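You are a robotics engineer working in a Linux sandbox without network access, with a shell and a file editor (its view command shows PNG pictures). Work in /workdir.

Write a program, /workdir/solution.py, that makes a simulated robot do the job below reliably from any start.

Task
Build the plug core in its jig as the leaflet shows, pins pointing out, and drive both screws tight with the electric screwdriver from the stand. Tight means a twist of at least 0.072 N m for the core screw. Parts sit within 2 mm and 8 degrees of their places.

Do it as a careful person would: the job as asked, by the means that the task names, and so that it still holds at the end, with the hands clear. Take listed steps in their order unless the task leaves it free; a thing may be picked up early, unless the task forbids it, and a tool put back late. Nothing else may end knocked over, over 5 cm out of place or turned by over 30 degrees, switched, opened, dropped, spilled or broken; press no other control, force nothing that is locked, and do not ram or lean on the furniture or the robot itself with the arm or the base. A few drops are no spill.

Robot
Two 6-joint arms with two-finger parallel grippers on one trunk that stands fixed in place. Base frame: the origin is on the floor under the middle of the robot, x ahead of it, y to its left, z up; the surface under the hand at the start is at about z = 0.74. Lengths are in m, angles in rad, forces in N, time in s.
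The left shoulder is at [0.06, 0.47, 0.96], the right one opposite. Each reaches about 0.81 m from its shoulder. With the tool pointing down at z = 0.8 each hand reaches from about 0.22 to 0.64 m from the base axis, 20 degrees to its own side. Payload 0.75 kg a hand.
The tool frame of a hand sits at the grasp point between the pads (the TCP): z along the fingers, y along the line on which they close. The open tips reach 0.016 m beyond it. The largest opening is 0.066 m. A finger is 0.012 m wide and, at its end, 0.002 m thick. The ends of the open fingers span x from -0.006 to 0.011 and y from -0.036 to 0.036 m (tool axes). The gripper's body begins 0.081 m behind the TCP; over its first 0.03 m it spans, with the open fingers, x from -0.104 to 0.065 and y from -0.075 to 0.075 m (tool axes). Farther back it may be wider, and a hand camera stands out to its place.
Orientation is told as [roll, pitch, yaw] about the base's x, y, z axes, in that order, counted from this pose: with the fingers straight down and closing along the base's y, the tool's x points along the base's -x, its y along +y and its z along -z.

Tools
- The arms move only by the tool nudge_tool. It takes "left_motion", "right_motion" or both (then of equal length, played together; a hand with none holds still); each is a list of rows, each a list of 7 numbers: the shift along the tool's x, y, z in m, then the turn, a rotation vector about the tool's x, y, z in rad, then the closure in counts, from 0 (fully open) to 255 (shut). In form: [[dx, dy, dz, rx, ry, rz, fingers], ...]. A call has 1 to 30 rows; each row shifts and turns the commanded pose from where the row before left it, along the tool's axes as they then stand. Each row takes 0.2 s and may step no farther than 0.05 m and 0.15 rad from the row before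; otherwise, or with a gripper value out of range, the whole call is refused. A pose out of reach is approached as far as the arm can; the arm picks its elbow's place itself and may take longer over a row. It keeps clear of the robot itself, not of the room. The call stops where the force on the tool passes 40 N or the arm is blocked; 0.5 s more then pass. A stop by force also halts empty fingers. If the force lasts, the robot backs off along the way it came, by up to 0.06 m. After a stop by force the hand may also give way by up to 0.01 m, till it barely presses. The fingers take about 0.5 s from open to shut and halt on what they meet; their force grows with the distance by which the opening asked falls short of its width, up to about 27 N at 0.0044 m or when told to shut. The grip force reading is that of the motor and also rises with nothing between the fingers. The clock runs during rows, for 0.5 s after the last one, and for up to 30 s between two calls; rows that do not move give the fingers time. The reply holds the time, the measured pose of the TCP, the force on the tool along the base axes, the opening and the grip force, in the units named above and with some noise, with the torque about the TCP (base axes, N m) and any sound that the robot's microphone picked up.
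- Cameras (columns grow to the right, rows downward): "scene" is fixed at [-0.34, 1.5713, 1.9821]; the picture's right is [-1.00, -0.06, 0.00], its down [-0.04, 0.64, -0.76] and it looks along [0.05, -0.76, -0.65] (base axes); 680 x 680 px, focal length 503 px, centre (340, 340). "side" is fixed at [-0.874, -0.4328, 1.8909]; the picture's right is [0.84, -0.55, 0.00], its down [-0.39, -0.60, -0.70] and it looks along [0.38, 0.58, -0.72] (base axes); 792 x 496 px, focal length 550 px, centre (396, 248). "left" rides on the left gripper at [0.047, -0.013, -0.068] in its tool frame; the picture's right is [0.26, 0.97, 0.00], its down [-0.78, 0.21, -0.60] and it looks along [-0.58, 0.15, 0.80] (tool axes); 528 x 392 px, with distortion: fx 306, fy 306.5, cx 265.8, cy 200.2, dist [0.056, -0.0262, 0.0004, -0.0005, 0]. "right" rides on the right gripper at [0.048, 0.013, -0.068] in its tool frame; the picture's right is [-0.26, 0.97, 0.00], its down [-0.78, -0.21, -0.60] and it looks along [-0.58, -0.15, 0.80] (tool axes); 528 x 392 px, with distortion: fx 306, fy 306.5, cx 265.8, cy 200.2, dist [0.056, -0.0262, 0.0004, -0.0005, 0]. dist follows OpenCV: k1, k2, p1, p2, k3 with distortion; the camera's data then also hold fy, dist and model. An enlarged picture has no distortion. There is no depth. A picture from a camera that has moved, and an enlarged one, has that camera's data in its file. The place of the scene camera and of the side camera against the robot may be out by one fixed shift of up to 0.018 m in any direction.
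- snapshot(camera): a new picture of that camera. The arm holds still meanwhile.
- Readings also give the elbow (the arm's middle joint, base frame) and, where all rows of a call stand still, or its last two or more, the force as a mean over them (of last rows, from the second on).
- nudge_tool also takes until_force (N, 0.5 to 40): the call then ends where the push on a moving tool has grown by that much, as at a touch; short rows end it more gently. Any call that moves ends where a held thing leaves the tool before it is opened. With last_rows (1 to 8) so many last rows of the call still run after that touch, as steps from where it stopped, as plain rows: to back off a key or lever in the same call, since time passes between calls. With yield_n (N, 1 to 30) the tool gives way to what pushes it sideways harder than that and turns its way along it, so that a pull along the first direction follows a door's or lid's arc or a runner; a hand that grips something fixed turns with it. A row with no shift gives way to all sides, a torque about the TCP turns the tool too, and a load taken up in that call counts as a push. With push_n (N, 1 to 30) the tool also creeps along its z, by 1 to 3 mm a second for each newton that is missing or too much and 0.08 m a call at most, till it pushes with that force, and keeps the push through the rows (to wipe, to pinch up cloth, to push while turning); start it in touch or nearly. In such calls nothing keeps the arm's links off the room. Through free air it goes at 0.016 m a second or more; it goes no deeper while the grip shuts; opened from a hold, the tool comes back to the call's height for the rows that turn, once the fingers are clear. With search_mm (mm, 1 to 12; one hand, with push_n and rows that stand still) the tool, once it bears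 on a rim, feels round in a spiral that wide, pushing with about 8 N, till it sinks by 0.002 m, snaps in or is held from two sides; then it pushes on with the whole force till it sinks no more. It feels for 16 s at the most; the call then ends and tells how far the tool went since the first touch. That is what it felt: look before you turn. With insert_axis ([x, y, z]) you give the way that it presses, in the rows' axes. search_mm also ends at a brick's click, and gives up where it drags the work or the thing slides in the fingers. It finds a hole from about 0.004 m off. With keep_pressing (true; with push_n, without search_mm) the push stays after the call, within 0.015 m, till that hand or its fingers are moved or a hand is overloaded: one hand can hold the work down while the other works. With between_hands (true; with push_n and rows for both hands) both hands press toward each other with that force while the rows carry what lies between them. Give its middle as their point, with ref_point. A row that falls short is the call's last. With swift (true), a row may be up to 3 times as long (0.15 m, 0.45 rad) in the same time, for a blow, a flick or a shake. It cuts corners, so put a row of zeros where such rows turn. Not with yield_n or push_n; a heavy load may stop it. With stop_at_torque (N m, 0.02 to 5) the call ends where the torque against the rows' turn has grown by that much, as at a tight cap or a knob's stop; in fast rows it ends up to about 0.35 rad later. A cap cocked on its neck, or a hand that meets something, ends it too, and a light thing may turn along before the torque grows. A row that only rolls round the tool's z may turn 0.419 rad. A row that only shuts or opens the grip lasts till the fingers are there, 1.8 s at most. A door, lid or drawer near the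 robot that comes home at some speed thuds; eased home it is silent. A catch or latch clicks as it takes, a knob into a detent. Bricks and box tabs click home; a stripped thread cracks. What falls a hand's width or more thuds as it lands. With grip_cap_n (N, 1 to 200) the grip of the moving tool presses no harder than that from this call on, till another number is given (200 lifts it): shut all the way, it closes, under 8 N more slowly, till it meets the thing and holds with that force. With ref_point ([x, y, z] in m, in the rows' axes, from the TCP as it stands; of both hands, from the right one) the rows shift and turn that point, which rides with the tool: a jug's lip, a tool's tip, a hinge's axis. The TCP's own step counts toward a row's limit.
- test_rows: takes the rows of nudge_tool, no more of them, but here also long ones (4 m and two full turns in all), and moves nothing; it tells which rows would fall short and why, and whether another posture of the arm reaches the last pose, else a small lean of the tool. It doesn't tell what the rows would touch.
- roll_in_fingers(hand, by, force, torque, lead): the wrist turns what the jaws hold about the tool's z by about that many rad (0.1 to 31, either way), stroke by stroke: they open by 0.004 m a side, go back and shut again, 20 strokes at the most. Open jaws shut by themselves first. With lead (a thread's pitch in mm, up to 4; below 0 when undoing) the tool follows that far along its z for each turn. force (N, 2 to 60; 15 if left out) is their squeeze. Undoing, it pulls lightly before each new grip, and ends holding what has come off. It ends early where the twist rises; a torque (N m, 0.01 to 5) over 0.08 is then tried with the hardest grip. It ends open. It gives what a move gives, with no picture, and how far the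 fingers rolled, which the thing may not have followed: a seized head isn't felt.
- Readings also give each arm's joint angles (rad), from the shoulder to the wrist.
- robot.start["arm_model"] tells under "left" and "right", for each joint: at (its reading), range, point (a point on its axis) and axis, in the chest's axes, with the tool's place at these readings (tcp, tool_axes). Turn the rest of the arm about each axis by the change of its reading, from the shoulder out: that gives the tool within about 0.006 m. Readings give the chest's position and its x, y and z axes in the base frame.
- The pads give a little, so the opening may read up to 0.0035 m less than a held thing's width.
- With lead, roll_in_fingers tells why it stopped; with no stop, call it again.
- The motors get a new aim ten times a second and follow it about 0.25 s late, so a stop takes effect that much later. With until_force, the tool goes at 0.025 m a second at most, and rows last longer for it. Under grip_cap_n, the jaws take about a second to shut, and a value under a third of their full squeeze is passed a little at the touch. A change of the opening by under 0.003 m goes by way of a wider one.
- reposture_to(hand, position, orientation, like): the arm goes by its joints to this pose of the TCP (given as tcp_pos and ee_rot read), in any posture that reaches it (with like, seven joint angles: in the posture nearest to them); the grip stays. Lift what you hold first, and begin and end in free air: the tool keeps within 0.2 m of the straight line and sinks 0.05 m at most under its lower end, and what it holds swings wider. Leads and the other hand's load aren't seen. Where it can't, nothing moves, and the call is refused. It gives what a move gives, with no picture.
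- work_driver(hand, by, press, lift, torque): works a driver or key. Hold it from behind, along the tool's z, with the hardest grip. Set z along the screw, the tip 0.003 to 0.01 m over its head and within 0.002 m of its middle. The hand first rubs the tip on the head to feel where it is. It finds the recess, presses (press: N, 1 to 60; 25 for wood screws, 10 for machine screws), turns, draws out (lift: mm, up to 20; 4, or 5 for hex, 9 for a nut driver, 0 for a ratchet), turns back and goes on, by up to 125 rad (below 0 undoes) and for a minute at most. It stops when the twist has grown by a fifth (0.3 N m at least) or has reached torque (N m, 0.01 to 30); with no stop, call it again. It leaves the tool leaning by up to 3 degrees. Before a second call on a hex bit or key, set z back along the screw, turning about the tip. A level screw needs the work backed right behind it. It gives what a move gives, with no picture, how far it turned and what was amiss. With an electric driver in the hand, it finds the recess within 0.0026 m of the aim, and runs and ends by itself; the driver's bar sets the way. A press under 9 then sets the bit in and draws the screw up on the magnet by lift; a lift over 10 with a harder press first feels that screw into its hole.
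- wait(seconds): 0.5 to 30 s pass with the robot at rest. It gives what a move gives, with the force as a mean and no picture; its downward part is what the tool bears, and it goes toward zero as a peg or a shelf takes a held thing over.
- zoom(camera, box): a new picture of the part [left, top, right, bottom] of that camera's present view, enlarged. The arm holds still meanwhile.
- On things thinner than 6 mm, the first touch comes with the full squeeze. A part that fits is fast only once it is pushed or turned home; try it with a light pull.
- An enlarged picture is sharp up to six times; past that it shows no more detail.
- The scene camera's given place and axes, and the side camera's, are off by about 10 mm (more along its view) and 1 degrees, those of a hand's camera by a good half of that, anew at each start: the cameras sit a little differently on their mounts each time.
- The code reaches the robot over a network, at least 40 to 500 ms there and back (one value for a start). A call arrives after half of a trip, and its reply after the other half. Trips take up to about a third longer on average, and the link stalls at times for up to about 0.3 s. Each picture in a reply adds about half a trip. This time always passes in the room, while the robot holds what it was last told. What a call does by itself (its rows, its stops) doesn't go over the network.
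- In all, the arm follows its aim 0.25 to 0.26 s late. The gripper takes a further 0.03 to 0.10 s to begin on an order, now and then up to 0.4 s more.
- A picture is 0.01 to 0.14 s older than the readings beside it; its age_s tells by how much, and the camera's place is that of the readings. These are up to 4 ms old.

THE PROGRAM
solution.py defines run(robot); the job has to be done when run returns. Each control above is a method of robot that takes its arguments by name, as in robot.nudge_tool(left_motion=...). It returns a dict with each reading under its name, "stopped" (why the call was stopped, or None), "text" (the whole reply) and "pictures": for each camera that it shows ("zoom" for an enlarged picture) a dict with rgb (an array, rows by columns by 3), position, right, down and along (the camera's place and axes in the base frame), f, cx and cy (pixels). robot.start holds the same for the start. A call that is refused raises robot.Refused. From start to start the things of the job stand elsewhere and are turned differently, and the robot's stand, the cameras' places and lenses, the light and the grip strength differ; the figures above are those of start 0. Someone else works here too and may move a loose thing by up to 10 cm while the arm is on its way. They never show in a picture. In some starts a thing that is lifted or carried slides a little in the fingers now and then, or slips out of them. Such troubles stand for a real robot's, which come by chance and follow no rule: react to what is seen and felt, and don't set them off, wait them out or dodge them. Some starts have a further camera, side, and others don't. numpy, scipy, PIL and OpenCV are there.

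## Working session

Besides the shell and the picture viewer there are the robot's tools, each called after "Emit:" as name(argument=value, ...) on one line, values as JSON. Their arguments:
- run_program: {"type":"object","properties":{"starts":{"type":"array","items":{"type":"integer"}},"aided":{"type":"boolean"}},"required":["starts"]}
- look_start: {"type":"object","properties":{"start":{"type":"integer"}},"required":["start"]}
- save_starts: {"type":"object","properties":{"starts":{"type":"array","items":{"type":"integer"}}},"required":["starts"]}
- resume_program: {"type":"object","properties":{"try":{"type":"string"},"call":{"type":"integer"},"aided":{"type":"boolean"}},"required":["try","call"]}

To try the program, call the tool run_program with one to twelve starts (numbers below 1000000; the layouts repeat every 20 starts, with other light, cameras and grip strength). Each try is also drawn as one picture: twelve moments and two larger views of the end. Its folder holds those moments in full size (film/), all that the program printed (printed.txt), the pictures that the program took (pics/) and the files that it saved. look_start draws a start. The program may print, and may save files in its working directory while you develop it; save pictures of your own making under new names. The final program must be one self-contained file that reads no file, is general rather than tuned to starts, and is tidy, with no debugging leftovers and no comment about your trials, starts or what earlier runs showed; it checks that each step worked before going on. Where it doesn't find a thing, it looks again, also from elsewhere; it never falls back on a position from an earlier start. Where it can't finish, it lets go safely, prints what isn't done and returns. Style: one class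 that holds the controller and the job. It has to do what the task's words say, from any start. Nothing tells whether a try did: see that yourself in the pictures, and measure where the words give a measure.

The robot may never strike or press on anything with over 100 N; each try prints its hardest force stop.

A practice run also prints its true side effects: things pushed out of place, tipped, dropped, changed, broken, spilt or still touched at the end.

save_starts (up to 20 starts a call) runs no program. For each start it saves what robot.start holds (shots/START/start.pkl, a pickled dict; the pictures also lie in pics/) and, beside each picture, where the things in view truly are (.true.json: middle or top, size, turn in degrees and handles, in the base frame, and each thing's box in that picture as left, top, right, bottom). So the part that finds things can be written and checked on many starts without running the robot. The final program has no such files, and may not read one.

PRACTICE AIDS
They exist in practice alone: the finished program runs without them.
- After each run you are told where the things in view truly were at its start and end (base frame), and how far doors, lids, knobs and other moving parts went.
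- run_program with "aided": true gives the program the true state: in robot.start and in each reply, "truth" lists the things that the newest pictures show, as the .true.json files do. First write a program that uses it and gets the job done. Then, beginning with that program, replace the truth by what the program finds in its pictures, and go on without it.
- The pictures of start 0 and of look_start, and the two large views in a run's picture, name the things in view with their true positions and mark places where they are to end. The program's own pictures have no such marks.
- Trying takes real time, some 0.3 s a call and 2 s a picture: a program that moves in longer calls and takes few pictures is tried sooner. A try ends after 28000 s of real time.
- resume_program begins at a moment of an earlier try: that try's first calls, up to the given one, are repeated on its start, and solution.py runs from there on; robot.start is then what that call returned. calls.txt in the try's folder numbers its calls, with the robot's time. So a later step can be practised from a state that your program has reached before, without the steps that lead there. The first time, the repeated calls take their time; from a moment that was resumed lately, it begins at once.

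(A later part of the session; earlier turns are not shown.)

View /workdir/runs/055_start1013/film.png

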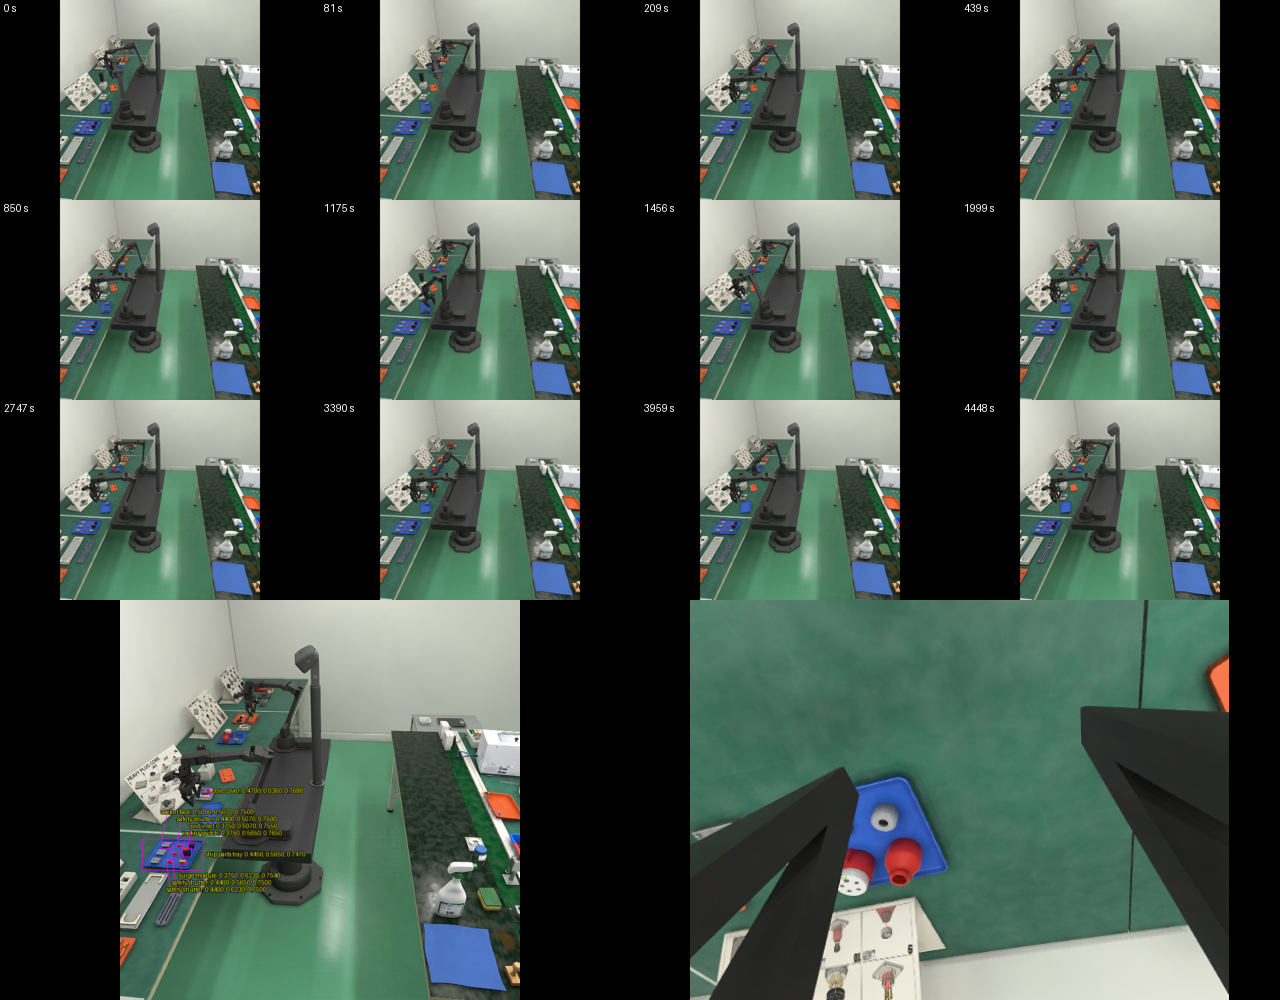

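```bash
cd /workdir && cat src/a_geom.py src/b_shapes.py src/c_vision.py
```

```text
"""Builds the plug core in its jig and drives both screws.

The arms are soft and their readings are off by millimetres and degrees, so every fine move is
steered by the hand's own camera: solid models of the parts are fitted to the edges in its picture.
Lengths are in metres, except that shapes are written down in millimetres.
"""
import contextlib
import itertools

import cv2
import numpy as np
from scipy.spatial.transform import Rotation

MM = 0.001
DEG = np.pi / 180
HANDS = ("left", "right")
TABLE = 0.74
UP = np.array([0.0, 0.0, 1.0])
FINGERS_DOWN = np.diag([-1.0, 1.0, -1.0])


# ---------------------------------------------------------------- poses

def frame(rotation=None, position=(0, 0, 0)):
    pose = np.eye(4)
    if rotation is not None:
        pose[:3, :3] = rotation
    pose[:3, 3] = position
    return pose


def inverse(pose):
    return frame(pose[:3, :3].T, -pose[:3, :3].T @ pose[:3, 3])


def about_y(angle):
    c, s = np.cos(angle), np.sin(angle)
    return np.array([[c, 0, s], [0, 1, 0], [-s, 0, c]])


def about_z(angle):
    c, s = np.cos(angle), np.sin(angle)
    return np.array([[c, -s, 0], [s, c, 0], [0, 0, 1]])


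def turn(vector):
    return Rotation.from_rotvec(vector).as_matrix()


def turn_vector(rotation):
    return Rotation.from_matrix(rotation).as_rotvec()


def apply(pose, points):
    return np.asarray(points) @ pose[:3, :3].T + pose[:3, 3]


def shifted(pose, shift):
    return frame(pose[:3, :3], pose[:3, 3] + shift)


def moved(pose, step):
    """The pose after a shift and a turn (six numbers) along its own axes."""
    return pose @ frame(turn(step[3:]), step[:3])


def step_between(start, end):
    """The six numbers by which `moved` leads from start to end."""
    change = inverse(start) @ end
    return np.r_[change[:3, 3], turn_vector(change[:3, :3])]


def yaw_of(pose):
    return np.arctan2(pose[1, 0], pose[0, 0])


def length(vector):
    return np.linalg.norm(vector, axis=-1)


def unit(vector):
    return vector / np.maximum(length(vector), 1e-12)[..., None]


def facing(point, side=(1, 0, 0)):
    """A pose at a point of the camera's frame, with its z along the line of sight and its y toward `side`."""
    across = unit(np.cross(side, point))
    return frame(np.c_[across, np.cross(unit(point), across), unit(point)], point)


def lattice(xs, ys, zs):
    return np.array(list(itertools.product(xs, ys, zs)), float)


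def spread(x, y, z, roll, pitch, yaw):
    """Six standard deviations of a pose, given in millimetres and degrees."""
    return np.array([x * MM, y * MM, z * MM, roll * DEG, pitch * DEG, yaw * DEG])


# ---------------------------------------------------------------- solids

def arc(radius, start=0, end=360, centre=(0, 0), count=24):
    angles = np.linspace(start, end, count, endpoint=end - start != 360) * DEG
    return np.c_[np.cos(angles), np.sin(angles)] * radius + centre


def box(x0, x1, y0, y1, radius=0):
    if not radius:
        return np.array([(x1, y1), (x0, y1), (x0, y0), (x1, y0)], float)
    corners = box(x0 + radius, x1 - radius, y0 + radius, y1 - radius)
    return np.vstack([arc(radius, 90 * k, 90 * k + 90, c, 5) for k, c in enumerate(corners)])


def keyhole(radius, nose, half_width):
    angle = np.arcsin(half_width / radius) / DEG
    return np.vstack([arc(radius, angle, 360 - angle, count=36), (nose, -half_width), (nose, half_width)])


def inset(outline, distance):
    inward = unit(np.roll(outline, -1, 0) - outline)[:, ::-1] * (-1, 1)
    before = np.roll(inward, 1, 0)
    return outline + distance * (inward + before) / (1 + np.sum(inward * before, 1))[:, None]


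def prism(outline, z0, z1, colour, top=None, pockets=(), wall=None, trust=(1, 1, 0.3), pose=None, bevel=0):
    """Faces and edges of an upright solid with an anticlockwise outline.

    `top` is the upper outline where it differs, a pocket is (outline, height of its floor, shade),
    and `trust` weighs the upper, upright and lower edges as evidence in a picture.
    """
    pose = np.eye(4) if pose is None else pose
    colour = np.array(colour, float)
    wall = 0.6 * colour if wall is None else np.array(wall, float)
    axis = pose[:3, 2]
    faces, edges = [], []

    def ring(points, z):
        return apply(pose, np.c_[points, np.full(len(points), z)] * MM)

    def add_walls(rings, shades, weights):
        count = len(rings[0])
        bands = [unit(np.cross(np.roll(high, -1, 0) - low, high - np.roll(low, -1, 0)))
                 for low, high in zip(rings, rings[1:])]
        normals = [[-axis] * count, *bands, [axis] * count]
        for (k, low), i in itertools.product(enumerate(rings), range(count)):
            j = (i + 1) % count
            edges.append((low[i], low[j], normals[k][i], normals[k + 1][i], weights[2 * (2 * k < len(rings))]))
            if k < len(bands):
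                high = rings[k + 1]
                faces.append(([np.array([low[i], low[j], high[j], high[i]])], bands[k][i], shades[k]))
                edges.append((low[i], high[i], bands[k][i - 1], bands[k][i], weights[1]))

    rings, shades = [ring(outline, z0 + bevel), ring(outline if top is None else top, z1 - bevel)], [wall]
    if bevel:
        rings, shades = [ring(inset(outline, bevel), z0), *rings, ring(inset(outline, bevel), z1)], [wall, wall, colour]
    add_walls(rings, shades, trust)
    lid = [rings[-1]]
    for rim, floor, shade in pockets:
        lid.append(ring(rim[::-1], z1))
        add_walls([ring(rim[::-1], floor), lid[-1]], [shade * colour], (trust[0], 0, 0))
        faces.append(([ring(rim, floor)], axis, shade * colour))
    faces += [(lid, axis, colour), (rings[:1], -axis, wall)]
    return faces, [edge for edge in edges if edge[4] > 0]


def solid(*prisms):
    """Several prisms as one model, in arrays."""
    faces = [face for part in prisms for face in part[0]]
    edges = [edge for part in prisms for edge in part[1]]
    loops, count = [], 0
    for face in faces:
        ends = count + np.cumsum([0] + [len(loop) for loop in face[0]])
        loops.append([slice(a, b) for a, b in zip(ends, ends[1:])])
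        count = ends[-1]
    model = {"points": np.vstack([loop for face in faces for loop in face[0]]), "loops": loops,
             "centre": np.array([face[0][0].mean(0) for face in faces]),
             "normal": np.array([face[1] for face in faces]),
             "colour": np.array([face[2] for face in faces])}
    for k, key in enumerate(("start", "end", "one side", "other side", "trust")):
        model[key] = np.array([edge[k] for edge in edges])
    return model


# ---------------------------------------------------------------- the things of the job

GREEN, BLUE, ORANGE, RED = (62, 110, 88), (60, 105, 220), (225, 100, 55), (205, 45, 40)
BLACK, GREY, STEEL, PALE = (45, 45, 46), (112, 118, 126), (175, 180, 182), (205, 208, 200)
IVORY, BRASS, CHROME = (245, 242, 220), (225, 195, 105), (130, 134, 136)

JIG_FLOOR, SHELL_FLANGE, SHELL_TOP, SLOT_FLOOR, STAND_TOP = 12.0, 8.0, 12.0, 4.0, 70.0
SCREW_HOLE, SCREW_LENGTH, SCREW_TRAVEL, RECESS_DEPTH = 16.5, 21.0, 4.6, 2.5
FOOTPRINTS = {"shell": (50, 50), "fork": (22, 4), "divider": (26, 3), "cutout": (8, 12), "carrier": (11, 17),
              "cover": (50, 50), "screw": (5, 5)}
POCKETS = {"first fork": (-52, 22), "second fork": (0, 22), "divider": (54, 22), "cutout": (-62, -22),
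           "carrier": (-22, -22), "first screw": (32, -22), "second screw": (64, -22)}
UPSIDE_DOWN = frame(turn((np.pi, 0, 0)), 16 * MM * UP)


def kind_of(name):
    return name.split()[-1]


def at(x, y, z):
    return frame(None, np.array([x, y, z]) * MM)


def jig_shape():
    rear = np.vstack([(-14.1, 31.1), box(-36.2, 0, -31.1, 31.1, 5)[5:15], (-14.1, -31.1),
                      arc(25.6, 236.5, 123.5, count=14)])
    corners = box(0, 46.3, -31.1, 31.1, 5)
    front = np.vstack([(14.1, -31.1), corners[15:], corners[:5], (14.1, 31.1), arc(25.6, 56.5, 29.3, count=4),
                       (35.6, 12.5), (35.6, -12.5), arc(25.6, -29.3, -56.5, count=4)])
    return solid(prism(box(-62, 62, -46, 46, 5), 0, JIG_FLOOR, STEEL, wall=GREEN, trust=(0.5, 0, 0)),
                 *[prism(pad, JIG_FLOOR, JIG_FLOOR + 6, IVORY, trust=(1, 0, 0)) for pad in (rear, front)])


def holder_shape():
    pockets = []
    for name, place in POCKETS.items():
        x, y = np.array(FOOTPRINTS[kind_of(name)]) / 2 + 0.8
        pockets.append(((arc(x, count=16) if kind_of(name) == "screw" else box(-x, x, -y, y)) + place, SLOT_FLOOR, 0.5))
    return solid(prism(box(-82, 82, -41.85, 41.85, 7.8), 0, 10, ORANGE, wall=0.4 * np.array(ORANGE), pockets=pockets))


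def shell_prisms():
    slots = [box(-5.45, 17.35, 4.25, 9.3), box(-5.45, 17.35, -9.3, -4.25), box(-7.95, 18.85, -2.05, 2.05),
             box(-18.4, -9.7, -6.35, 6.35), box(20.65, 32.4, -8.9, 8.9),
             arc(2.75, centre=(0, SCREW_HOLE), count=16), arc(2.75, centre=(0, -SCREW_HOLE), count=16)]
    return [prism(keyhole(25, 35, 12), 0, SHELL_FLANGE, 0.75 * np.array(GREY)),
            prism(keyhole(22, 35, 12), SHELL_FLANGE, SHELL_TOP, GREY, wall=0.5 * np.array(GREY),
                  pockets=[(slot, SLOT_FLOOR, 0.3) for slot in slots], trust=(1, 1, 0))]


def cover_prisms(pose=None):
    holes = [(arc(2.95, centre=(0, y), count=16), 14.5, 0.3) for y in (SCREW_HOLE, -SCREW_HOLE)]
    skirt = np.vstack([arc(25, 30, 330, count=36), arc(22.5, 330, 30)])
    return [prism(skirt, 0, 14, GREY, trust=(0, 1, 0.3), pose=pose),
            prism(keyhole(25, 32.9, 11.1), 14, 16, GREY, pockets=holes, pose=pose)]


def cover_shape():
    bosses = [prism(arc(4.6, count=16), 2, 12, GREY, pockets=[(arc(2.95, count=12), 3, 0.3)], trust=(1.5, 0, 0),
                    pose=UPSIDE_DOWN @ at(0, y, 0)) for y in (SCREW_HOLE, -SCREW_HOLE)]
    hollow = prism(arc(22.5), 2, 2.1, 0.7 * np.array(GREY), trust=(0, 0, 0), pose=UPSIDE_DOWN)
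    return solid(*cover_prisms(), hollow, *bosses)


def fork_shape():
    prongs = [prism(box(x, x + 7.9, -2, 2), 10, 16, BRASS, trust=(0.6, 0.3, 0), bevel=0.5) for x in (-11, 3.1)]
    return solid(prism(box(-11, 11, -2, 2), 0, 11.2, BRASS, trust=(0.6, 0.6, 1), bevel=0.4), *prongs)


def carrier_prisms(pose=None):
    pins = [prism(box(5.5, 23.5, y - 0.75, y + 0.75), 7, 13, PALE, trust=(1, 0, 0), pose=pose) for y in (-6.35, 6.35)]
    return [prism(box(-5.5, 5.5, -8.5, 8.5), 0, 16, 1.3 * np.array(BLACK), pose=pose, bevel=0.6), *pins]


def screw_prisms(pose=None):
    paint = {"colour": BLACK, "wall": BLACK, "pose": pose}
    return [prism(arc(2.4, count=16), 0, 17.2, **paint), prism(arc(4.4), 17.2, 20, trust=(1, 1, 1), **paint),
            prism(arc(4.4), 20, SCREW_LENGTH, top=arc(3.55), trust=(1, 1, 1), **paint)]


def core_shape():
    return solid(*shell_prisms(), *carrier_prisms(at(26.5, 0, SLOT_FLOOR)), *cover_prisms(at(0, 0, SHELL_FLANGE)),
                 *screw_prisms(at(0, SCREW_HOLE, 7.4)), *screw_prisms(at(0, -SCREW_HOLE, 7.4)))


def driver_shape():
    chrome, plastic = {"wall": CHROME, "trust": (1, 1, 1)}, {"wall": BLACK, "trust": (1, 1, 1)}
    return solid(prism(arc(0.85, count=12), 0, 5.5, CHROME, top=arc(2.9, count=12), **chrome),
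                 prism(arc(2.9, count=12), 5.5, 23, CHROME, **chrome),
                 prism(arc(3.35, count=12), 23, 86, CHROME, wall=CHROME, trust=(0, 0.5, 0)),
                 prism(arc(7), 86, 94, BLACK, top=arc(13.8), **plastic),
                 prism(arc(13.8), 94, 117, BLACK, **plastic),
                 prism(box(-21, 21, -21, 21, 6), 116, 220, BLACK, bevel=2.8, **plastic),
                 prism(box(-4, 4, -30, -13), 99, 107, RED, wall=RED, trust=(0.3, 0.3, 0.3)))


def finger_section(z, opening, side):
    """The outline of one finger at the height z of the tool's frame."""
    x0, x1, inner, outer = (np.interp(z, (-81, -50, -30, 15.5), row) for row in
                            ((-30, -23.1, -16.3, -0.8), (22, 22.2, 18.2, 9.1), (4, 5, 4.4, 0.2), (28, 28, 21.7, 1.7)))
    return box(x0, x1, *sorted(side * (opening / 2 + y) for y in (inner, outer)))


def fingers_shape(opening):
    return solid(*[prism(finger_section(z0, opening, side), z0, z1, BLACK, top=finger_section(z1, opening, side),
                         wall=BLACK, trust=(trust, trust, 0))
                   for side in (1, -1) for z0, z1, trust in ((-30, 15.5, 1), (-50, -30, 0), (-70, -50, 0))])


SHAPES = {
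    "jig": jig_shape(), "holder": holder_shape(), "fork": fork_shape(), "driver": driver_shape(), "core": core_shape(),
    "shell": solid(*shell_prisms()), "cover": cover_shape(),
    "carrier": solid(*carrier_prisms()), "screw": solid(*screw_prisms()),
    "divider": solid(prism(box(-13, 13, -1.5, 1.5), 0, 16, 1.3 * np.array(BLACK), bevel=0.5)),
    "cutout": solid(prism(box(-3.85, 3.85, -5.85, 5.85), 0, 16, IVORY, wall=0.7 * np.array(IVORY), trust=(1, 1, 1),
                          bevel=0.35)),
    "tray": solid(prism(box(-105, 105, -55, 55, 12), 0, 14, BLUE, pockets=[(box(-99, 99, -49, 49, 9), 4, 0.95)])),
    "stand": solid(prism(box(-52, 52, -35.4, 35.4), 0, STAND_TOP, PALE, wall=0.72 * np.array(PALE),
                         pockets=[(arc(5.3, count=16), 6, 0.3)], trust=(1, 1, 0.5)),
                   prism(box(-72, 72, -10, 10), 0, 5, STEEL, trust=(0, 0, 0))),
    "leaflet": solid(prism(box(-210, 210, 0, 193), 0, 265, PALE, top=box(-210, 210, 130, 140), wall=PALE)),
}


def lit(model, pose):
    """The model as it shows at that pose: shaded by the light from above, its lower edges distinct if they are up."""
    def shade(up):
        return 0.6 + 0.4 * np.clip(1.4 * model["normal"] @ up, 0, 1)[:, None]

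    if pose[2, 2] >= 0.9:
        return model
    return dict(model, colour=model["colour"] * shade(pose[2, :3]) / shade(UP),
                trust=np.maximum(model["trust"], -0.85 * pose[2, 2]))


def size_of(name):
    return np.ptp(SHAPES[kind_of(name)]["points"], axis=0).max()


# ---------------------------------------------------------------- pictures

NEAR = 0.01


def project(picture, points):
    """Pixels of points given in the camera's frame."""
    return points[..., :2] / np.maximum(points[..., 2:], 1e-4) * picture["f"] + picture["centre"]


def sight_lines(picture, pixels):
    flat = (np.asarray(pixels, float) - picture["centre"]) / picture["f"]
    return np.concatenate([flat, np.ones_like(flat[..., :1])], -1)


def as_picture(reply):
    return {"rgb": reply["rgb"].astype(np.float32), "f": reply["f"],
            "centre": np.array([reply["cx"], reply["cy"]]) - 0.5}


def shrunk(picture, factor):
    rgb = cv2.resize(picture["rgb"], None, fx=1 / factor, fy=1 / factor, interpolation=cv2.INTER_AREA)
    return dict(picture, rgb=rgb, f=picture["f"] / factor, centre=(picture["centre"] + 0.5) / factor - 0.5)


def sample(image, pixels, mode=cv2.INTER_LINEAR):
    grid = np.asarray(pixels, np.float32).reshape(len(pixels), -1, 2)
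    values = cv2.remap(image, grid, None, mode, borderMode=cv2.BORDER_REPLICATE)
    return values.reshape(np.shape(pixels)[:-1] + image.shape[2:])


def in_front(loop):
    """The part of a polygon that lies in front of the camera."""
< truncated lines 356-455 >
...per step of the pose that carries them."""
    pull = np.c_[normal, -np.sum(normal * points[:, :2], 1) / points[:, 2]] * picture["f"] / points[:, 2:]
    return np.hstack([pull @ pose[:3, :3], np.cross(points - pose[:3, 3], pull) @ pose[:3, :3]])


def refine(picture, bodies, groups, ground, reaches=(10, 4)):
    """Fits bodies to the picture's edges, moving them in place.

    A group has a `pose` (camera frame), the `spread` by which that may be off and the `step` taken
    so far; it carries all bodies that list it in their `groups`, and all groups that list it too.
    Each fitted body gets `match`, the share of its edges found, and `shown`, their length in pixels.
    """
    names = list(groups)
    stiffness = np.concatenate([groups[name]["spread"] for name in names]) ** -2.0
    fitted = [body for body in bodies if body.get("fitted", body["groups"])]
    for reach in reaches:
        drawing = render(picture, bodies, ground)
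        parts = []
        for number, body in enumerate(fitted):
            edges = body["edges"] = visible_edges(picture, body, drawing)
            body["match"], body["shown"] = 0.0, 5.0 * edges["trust"].sum()
            if len(edges["trust"]):
                points = apply(body["pose"], edges["local"])
                rows = [edge_jacobian(picture, points, edges["normal"], groups[name]["pose"])
                        * (name in body["groups"]) for name in names]
                parts.append((np.hstack(rows), *edge_candidates(picture, edges, reach), edges["trust"],
                              np.full(len(points), number)))
        if not parts:
            return
        rows, places, strengths, trust, owner = map(np.concatenate, zip(*parts))
        taken = np.concatenate([groups[name]["step"] for name in names])
        step = np.zeros(len(taken))
        for width in np.geomspace(0.6 * reach, max(0.9, 0.15 * reach), 12):
            odds = strengths * np.exp(-0.5 * ((places - (rows @ step)[:, None]) / width) ** 2)
            total = odds.sum(1) + 1e-9
            weight = trust * total / (total + 0.15) / 1.5 ** 2
            normal = rows.T @ (rows * weight[:, None]) + np.diag(stiffness)
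            step = np.linalg.solve(normal, rows.T @ (weight * (odds * places).sum(1) / total) - stiffness * taken)
        hit = np.minimum(1, 3 * strengths * np.exp(-0.5 * ((places - (rows @ step)[:, None]) / 1.3) ** 2)).max(1)
        for number in np.unique(owner):
            fitted[number]["match"] = np.average(hit[owner == number], weights=trust[owner == number])
        covariance = np.linalg.inv(normal)
        for k, name in enumerate(names):
            groups[name]["doubt"] = covariance[6 * k:6 * k + 6, 6 * k:6 * k + 6]
            move_group(bodies, groups, name, step[6 * k:6 * k + 6])


def move_group(bodies, groups, name, step):
    group = groups[name]
    axes, pivot = group["pose"][:3, :3], group["pose"][:3, 3]
    change = frame(turn(axes @ step[3:]), pivot + axes @ step[:3]) @ frame(None, -pivot)
    group["step"] = group["step"] + step
    for item in [*bodies, *groups.values()]:
        if item is group or name in item.get("groups", ()):
            item["pose"] = change @ item["pose"]


def restart_group(bodies, groups, name, step):
    """Moves a group and takes its new pose for the likeliest."""
    move_group(bodies, groups, name, step)
    groups[name]["step"] = np.zeros(6)


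def slopes_of(picture, margin):
    """Colour gradients (rows by columns by 6), evened out for contrast, with a blank margin round them."""
    rgb = cv2.GaussianBlur(picture["rgb"], (0, 0), 0.8)
    slopes = np.concatenate([cv2.Sobel(rgb, -1, 1, 0), cv2.Sobel(rgb, -1, 0, 1)], 2)
    slopes /= (length(slopes) + 0.25 * (length(rgb) + 60))[..., None]
    return np.pad(slopes, ((margin, margin), (margin, margin), (0, 0)))


def best_shift(picture, bodies, groups, name, ground, reach, trials=((0, 0, 0, 0, 0, 0),)):
    """Slides a group over the picture by up to `reach` pixels, after each trial step.

    Returns how well its edges fit at best, and the step that brings it there.
    """
    drawing = render(picture, bodies, ground)
    members = [(body["pose"], visible_edges(picture, body, drawing, 2.0))
               for body in bodies if name in body["groups"] and body.get("fitted", True)]
    points = np.vstack([apply(pose, edges["local"]) for pose, edges in members])
    if len(points) < 8:
        return 0.0, np.zeros(6)
    few = slice(None, None, 1 + len(points) // 300)
    normal, change, trust = (np.concatenate([edges[key] for _, edges in members])[few]
                             for key in ("normal", "change", "trust"))
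    wanted = (normal[:, :, None] * change[:, None, :]).reshape(-1, 6).astype(np.float32)
    slopes = slopes_of(picture, reach)
    pose, size = groups[name]["pose"], 2 * reach + 1
    offsets = np.stack(np.meshgrid(np.arange(size), np.arange(size)), -1) - reach
    best = (-1.0, None)
    for trial in trials:
        tried = moved(pose, np.array(trial, float))
        there = apply(tried @ inverse(pose), points[few])
        pixels = np.clip(np.rint(project(picture, there)).astype(int), 0, np.array(picture["rgb"].shape[1::-1]) - 1)
        votes = sum(weight * np.maximum(slopes[y:y + size, x:x + size] @ want, 0) ** 2
                    for (x, y), want, weight in zip(pixels, wanted, trust.tolist())) / trust.sum()
        votes = votes * (1 - 0.12 * (length(offsets) / reach) ** 2)
        if votes.max() > best[0]:
            middle = there.mean(0)
            sight = sight_lines(picture, project(picture, middle) + offsets.reshape(-1, 2)[votes.argmax()])
            best = (float(votes.max()), step_between(pose, shifted(tried, sight * middle[2] - middle)))
    return best


def copies(bodies, groups):
    return [dict(body) for body in bodies], {name: dict(group) for name, group in groups.items()}


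def evidence(bodies):
    """The length of edges found, less a penalty for those missed, in pixels."""
    return sum(body["shown"] * (body["match"] - 0.5) for body in bodies if body["fitted"])


def track(picture, bodies, groups):
    """The bodies and groups fitted to the picture; a group that fits badly is sought farther off."""
    def settled(scene):
        refine(shrunk(picture, 2), *scene, ground, (8, 4))
        refine(picture, *scene, ground, (5, 3))
        return scene

    ground, small = picture.get("ground", GREEN), shrunk(picture, 3)
    best = settled(copies(bodies, groups))
    for number, name in enumerate(groups):
        if all(body["match"] > 0.85 for body in best[0] if body["name"] == name):
            continue
        scene = copies(*best) if number else copies(bodies, groups)
        move_group(*scene, name, -scene[1][name]["step"])
        doubt, distance = groups[name]["spread"], length(groups[name]["pose"][:3, 3])
        reach = int(np.clip(3 * doubt[:3].max() / distance * small["f"], 3, 60))
        trials = np.pad(lattice(*[(0, -1.5 * angle, 1.5 * angle) if angle > 0.6 * doubt[3:].max() else (0,)
                                  for angle in doubt[3:]]), ((0, 0), (3, 0)))
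        move_group(*scene, name, best_shift(small, *scene, name, ground, reach, trials)[1])
        best = max(best, settled(scene), key=lambda fit: evidence(fit[0]))
    return best


def colour_masks(picture):
    """Where the picture shows each colour of the job, judged against the green of the table."""
    def shades(rgb):
        return cv2.split(cv2.cvtColor(rgb, cv2.COLOR_RGB2HSV))

    rgb = cv2.GaussianBlur(picture["rgb"], (0, 0), 0.7)
    hue, depth, value = shades(rgb)
    table = (abs(hue - 155) < 35) & (depth > 0.2) & (value > 45)
    if table.mean() > 0.03:
        hue, depth, value = shades(rgb * np.float32(GREEN / np.median(rgb[table], 0)))
    return {"green": (abs(hue - 155) < 25) & (depth > 0.22) & (value > 55),
            "blue": (abs(hue - 222) < 22) & (depth > 0.45) & (value > 70),
            "orange": (abs(hue - 15) < 13) & (depth > 0.45) & (value > 110),
            "red": (abs(hue - 180) > 167) & (depth > 0.45) & (value > 90),
            "brass": (abs(hue - 60) < 33) & (depth > 0.3) & (value > 70),
            "pale": (depth < 0.2) & (value > 145),
            "grey": (depth < np.where(abs(hue - 222) < 30, 0.42, 0.2)) & (value < 190),
            "black": (depth < 0.35) & (value < 70)}


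def blobs(mask, discs):
    """Middle and length of each patch of a mask; discs must be wholly in view, and a long patch may be two of them."""
    for outline in cv2.findContours(np.uint8(mask), cv2.RETR_LIST, cv2.CHAIN_APPROX_NONE)[0]:
        whole = outline.min() > 0 and np.all(outline + 1 < mask.shape[::-1])
        if cv2.contourArea(outline, True) < -6 and (whole or not discs):
            corners = cv2.boxPoints(cv2.minAreaRect(outline))
            short, long = sorted(corners[[0, 2]] - corners[1], key=length)
            yield corners.mean(0), length(long) + 1
            if discs and length(long) > 1.35 * length(short):
                yield from ((corners.mean(0) + side * (long - unit(long) * length(short)), length(short))
                            for side in (-0.5, 0.5))


def edge_field(rgb):
    """At each pixel the strength of the edge, as a vector at twice its angle."""
    across, down = np.split(slopes_of({"rgb": rgb}, 0), 2, -1)
    return np.stack([np.sum(across ** 2 - down ** 2, -1), np.sum(2 * across * down, -1)], -1)


def outline_fits(picture, votes, model, poses, reach):
    """Slides the model's outline in each pose over a map of votes; the poses so found, best first.

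    Where the edges of known things are marked in the picture, all its other edges vote too.
    """
    def cut(image):
        return cv2.warpAffine(cv2.GaussianBlur(image, (0, 0), 0.4 / scale), np.c_[np.eye(2) * scale, slack - corner],
                              (56 + 2 * slack,) * 2)

    middle = model["points"].mean(0)
    centre = apply(poses[0], middle)
    if centre[2] < 3 * NEAR:
        return []
    scale = 22 * centre[2] / picture["f"] / length(model["points"] - middle).max()
    slack = int(reach / centre[2] * picture["f"] * scale) + 1
    corner = project(picture, centre) * scale - 28
    window = {"rgb": np.zeros((56, 56, 3)), "f": picture["f"] * scale, "centre": picture["centre"] * scale - corner}
    clues = cut(votes)
    if "known" in picture:
        clues = np.dstack([clues, edge_field(cut(picture["rgb"])) * cut(1 - picture["known"]["edges"])[..., None]])
    fits = []
    for pose in poses:
        colours, _, outline = render(window, [{"model": model, "pose": pose}], BLUE)
        pattern = (outline + 1) / max(np.sum(outline + 1), 1)
        if "known" in picture:
            pattern = np.dstack([0.12 * (outline + 1), edge_field(colours)])
            pattern /= 10 * length(pattern.ravel()) + 1
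        _, score, _, place = cv2.minMaxLoc(cv2.matchTemplate(clues, pattern, cv2.TM_CCORR))
        shift = (np.array(place) - slack) * centre[2] / window["f"]
        fits.append((score, shifted(pose, np.r_[shift, 0])))
    return sorted(fits, key=lambda fit: -fit[0])


def fit_to_looks(looks, model, pose, doubt):
    """Fits one thing to pictures from several places; returns its pose and its body in each of them."""
    middle = apply(pose, model["points"].mean(0))
    weights, pulls, found = np.zeros((6, 6)), np.zeros(6), []
    for look in looks:
        to_camera = inverse(look["camera"])
        pivot = facing(apply(to_camera, middle))
        body = {"name": "sought", "model": lit(model, pose), "pose": to_camera @ pose, "groups": ["sought"],
                "fitted": True}
        bodies, groups = track(look, [*look["bodies"], body],
                               {"sought": {"pose": pivot, "spread": doubt, "step": np.zeros(6)}})
        axes = np.kron(np.eye(2), (look["camera"] @ pivot)[:3, :3])
        weight = axes / spread(1, 1, 8, 3, 3, 1) ** 2 * (0.01 + bodies[-1]["match"] ** 4)
        weights, pulls = weights + weight @ axes.T, pulls + weight @ groups["sought"]["step"]
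        found.append(bodies[-1])
    step = np.linalg.solve(weights, pulls)
    return frame(turn(step[3:]), middle + step[:3]) @ frame(None, -middle) @ pose, found


def fit_small_hold(picture, bodies, groups, name, firmness, cants):
    """The body of a part that may have slid, swung and canted between the pads, and whether it shows clearly.

    A glossy face may have any colour, so only where edges run counts. `firmness` is the share by which
    a part that has turned must fit better.
    """
    small, pivot = shrunk(picture, 2), groups[name]["pose"]
    body = next(body for body in bodies if body["name"] == name)
    reach = int(8 * MM / pivot[2, 3] * small["f"])
    edges = np.pad(edge_field(small["rgb"]), ((reach, reach), (reach, reach), (0, 0)))
    pixels = project(small, pivot[:3, 3]) + np.stack(np.meshgrid(*[np.arange(-reach, reach + 1)] * 2), -1)
    slides = apply(inverse(pivot), sight_lines(small, pixels) * pivot[2, 3]) * (1, 1, 0)
    painted, hold = dict(body["model"], colour=255 * abs(body["model"]["normal"])), inverse(pivot) @ body["pose"]
    fits = []
    for swing, cant in itertools.product(12 * np.sinh(np.linspace(-2.2, 2.2, 19)), cants):
        rotation = about_y(swing * DEG) @ turn(cant * DEG * np.cross(hold[:3, 2], (0, 1, 0)))
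        turned = {"model": painted, "pose": pivot @ frame(rotation) @ hold}
        colours, _, owners = render(small, [bodies[0], turned], GREEN)
        drawn = edge_field(colours) * (cv2.dilate(np.uint8(owners == 0), np.ones((5, 5))) == 0)[..., None]
        found = cv2.matchTemplate(edges, drawn, cv2.TM_CCORR) * (abs(slides[..., 1]) < 0.8 * MM)
        gain = (found.max() - 0.08 * np.sum(drawn ** 2)) * (1 - firmness * np.tanh(np.hypot(swing, cant) / 10))
        step = np.r_[slides.reshape(-1, 3)[found.argmax()], turn_vector(rotation)]
        fits.append((gain, found.max() / (np.sum(drawn ** 2) + 1), step))
    _, clarity, step = max(fits, key=lambda fit: fit[0])
    restart_group(bodies, groups, name, step)
    refine(picture, bodies, groups, GREEN, (3,))
    return body, clarity > 0.25


def fit_large_hold(picture, bodies, groups, name):
    """The body of a large thing that may have slid and swung between the pads, fitted from many beginnings."""
    small, fits = shrunk(picture, 3), []
    slides, swings = (0, -5, 5, -12, 12, -20, 20), (0, -7, 7, -16, 16, -24, 24)
    beginnings = lattice(slides, slides[:3], swings) if name == "driver" else lattice(slides[:3], [0], swings[:5])
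    for slide, depth, swing in beginnings:
        scene, movable = copies(bodies, groups)
        restart_group(scene, movable, name, spread(slide, 0, depth, 0, swing, 0))
        refine(small, [body for body in scene if body["name"] in ("fingers", name)], movable, GREEN, (8, 5, 3))
        fits.append((scene, movable))
    fits = [track(picture, *fit)[0] for fit in sorted(fits, key=lambda fit: -evidence(fit[0]))[:4]]
    return next(body for body in max(fits, key=evidence) if body["name"] == name)
```

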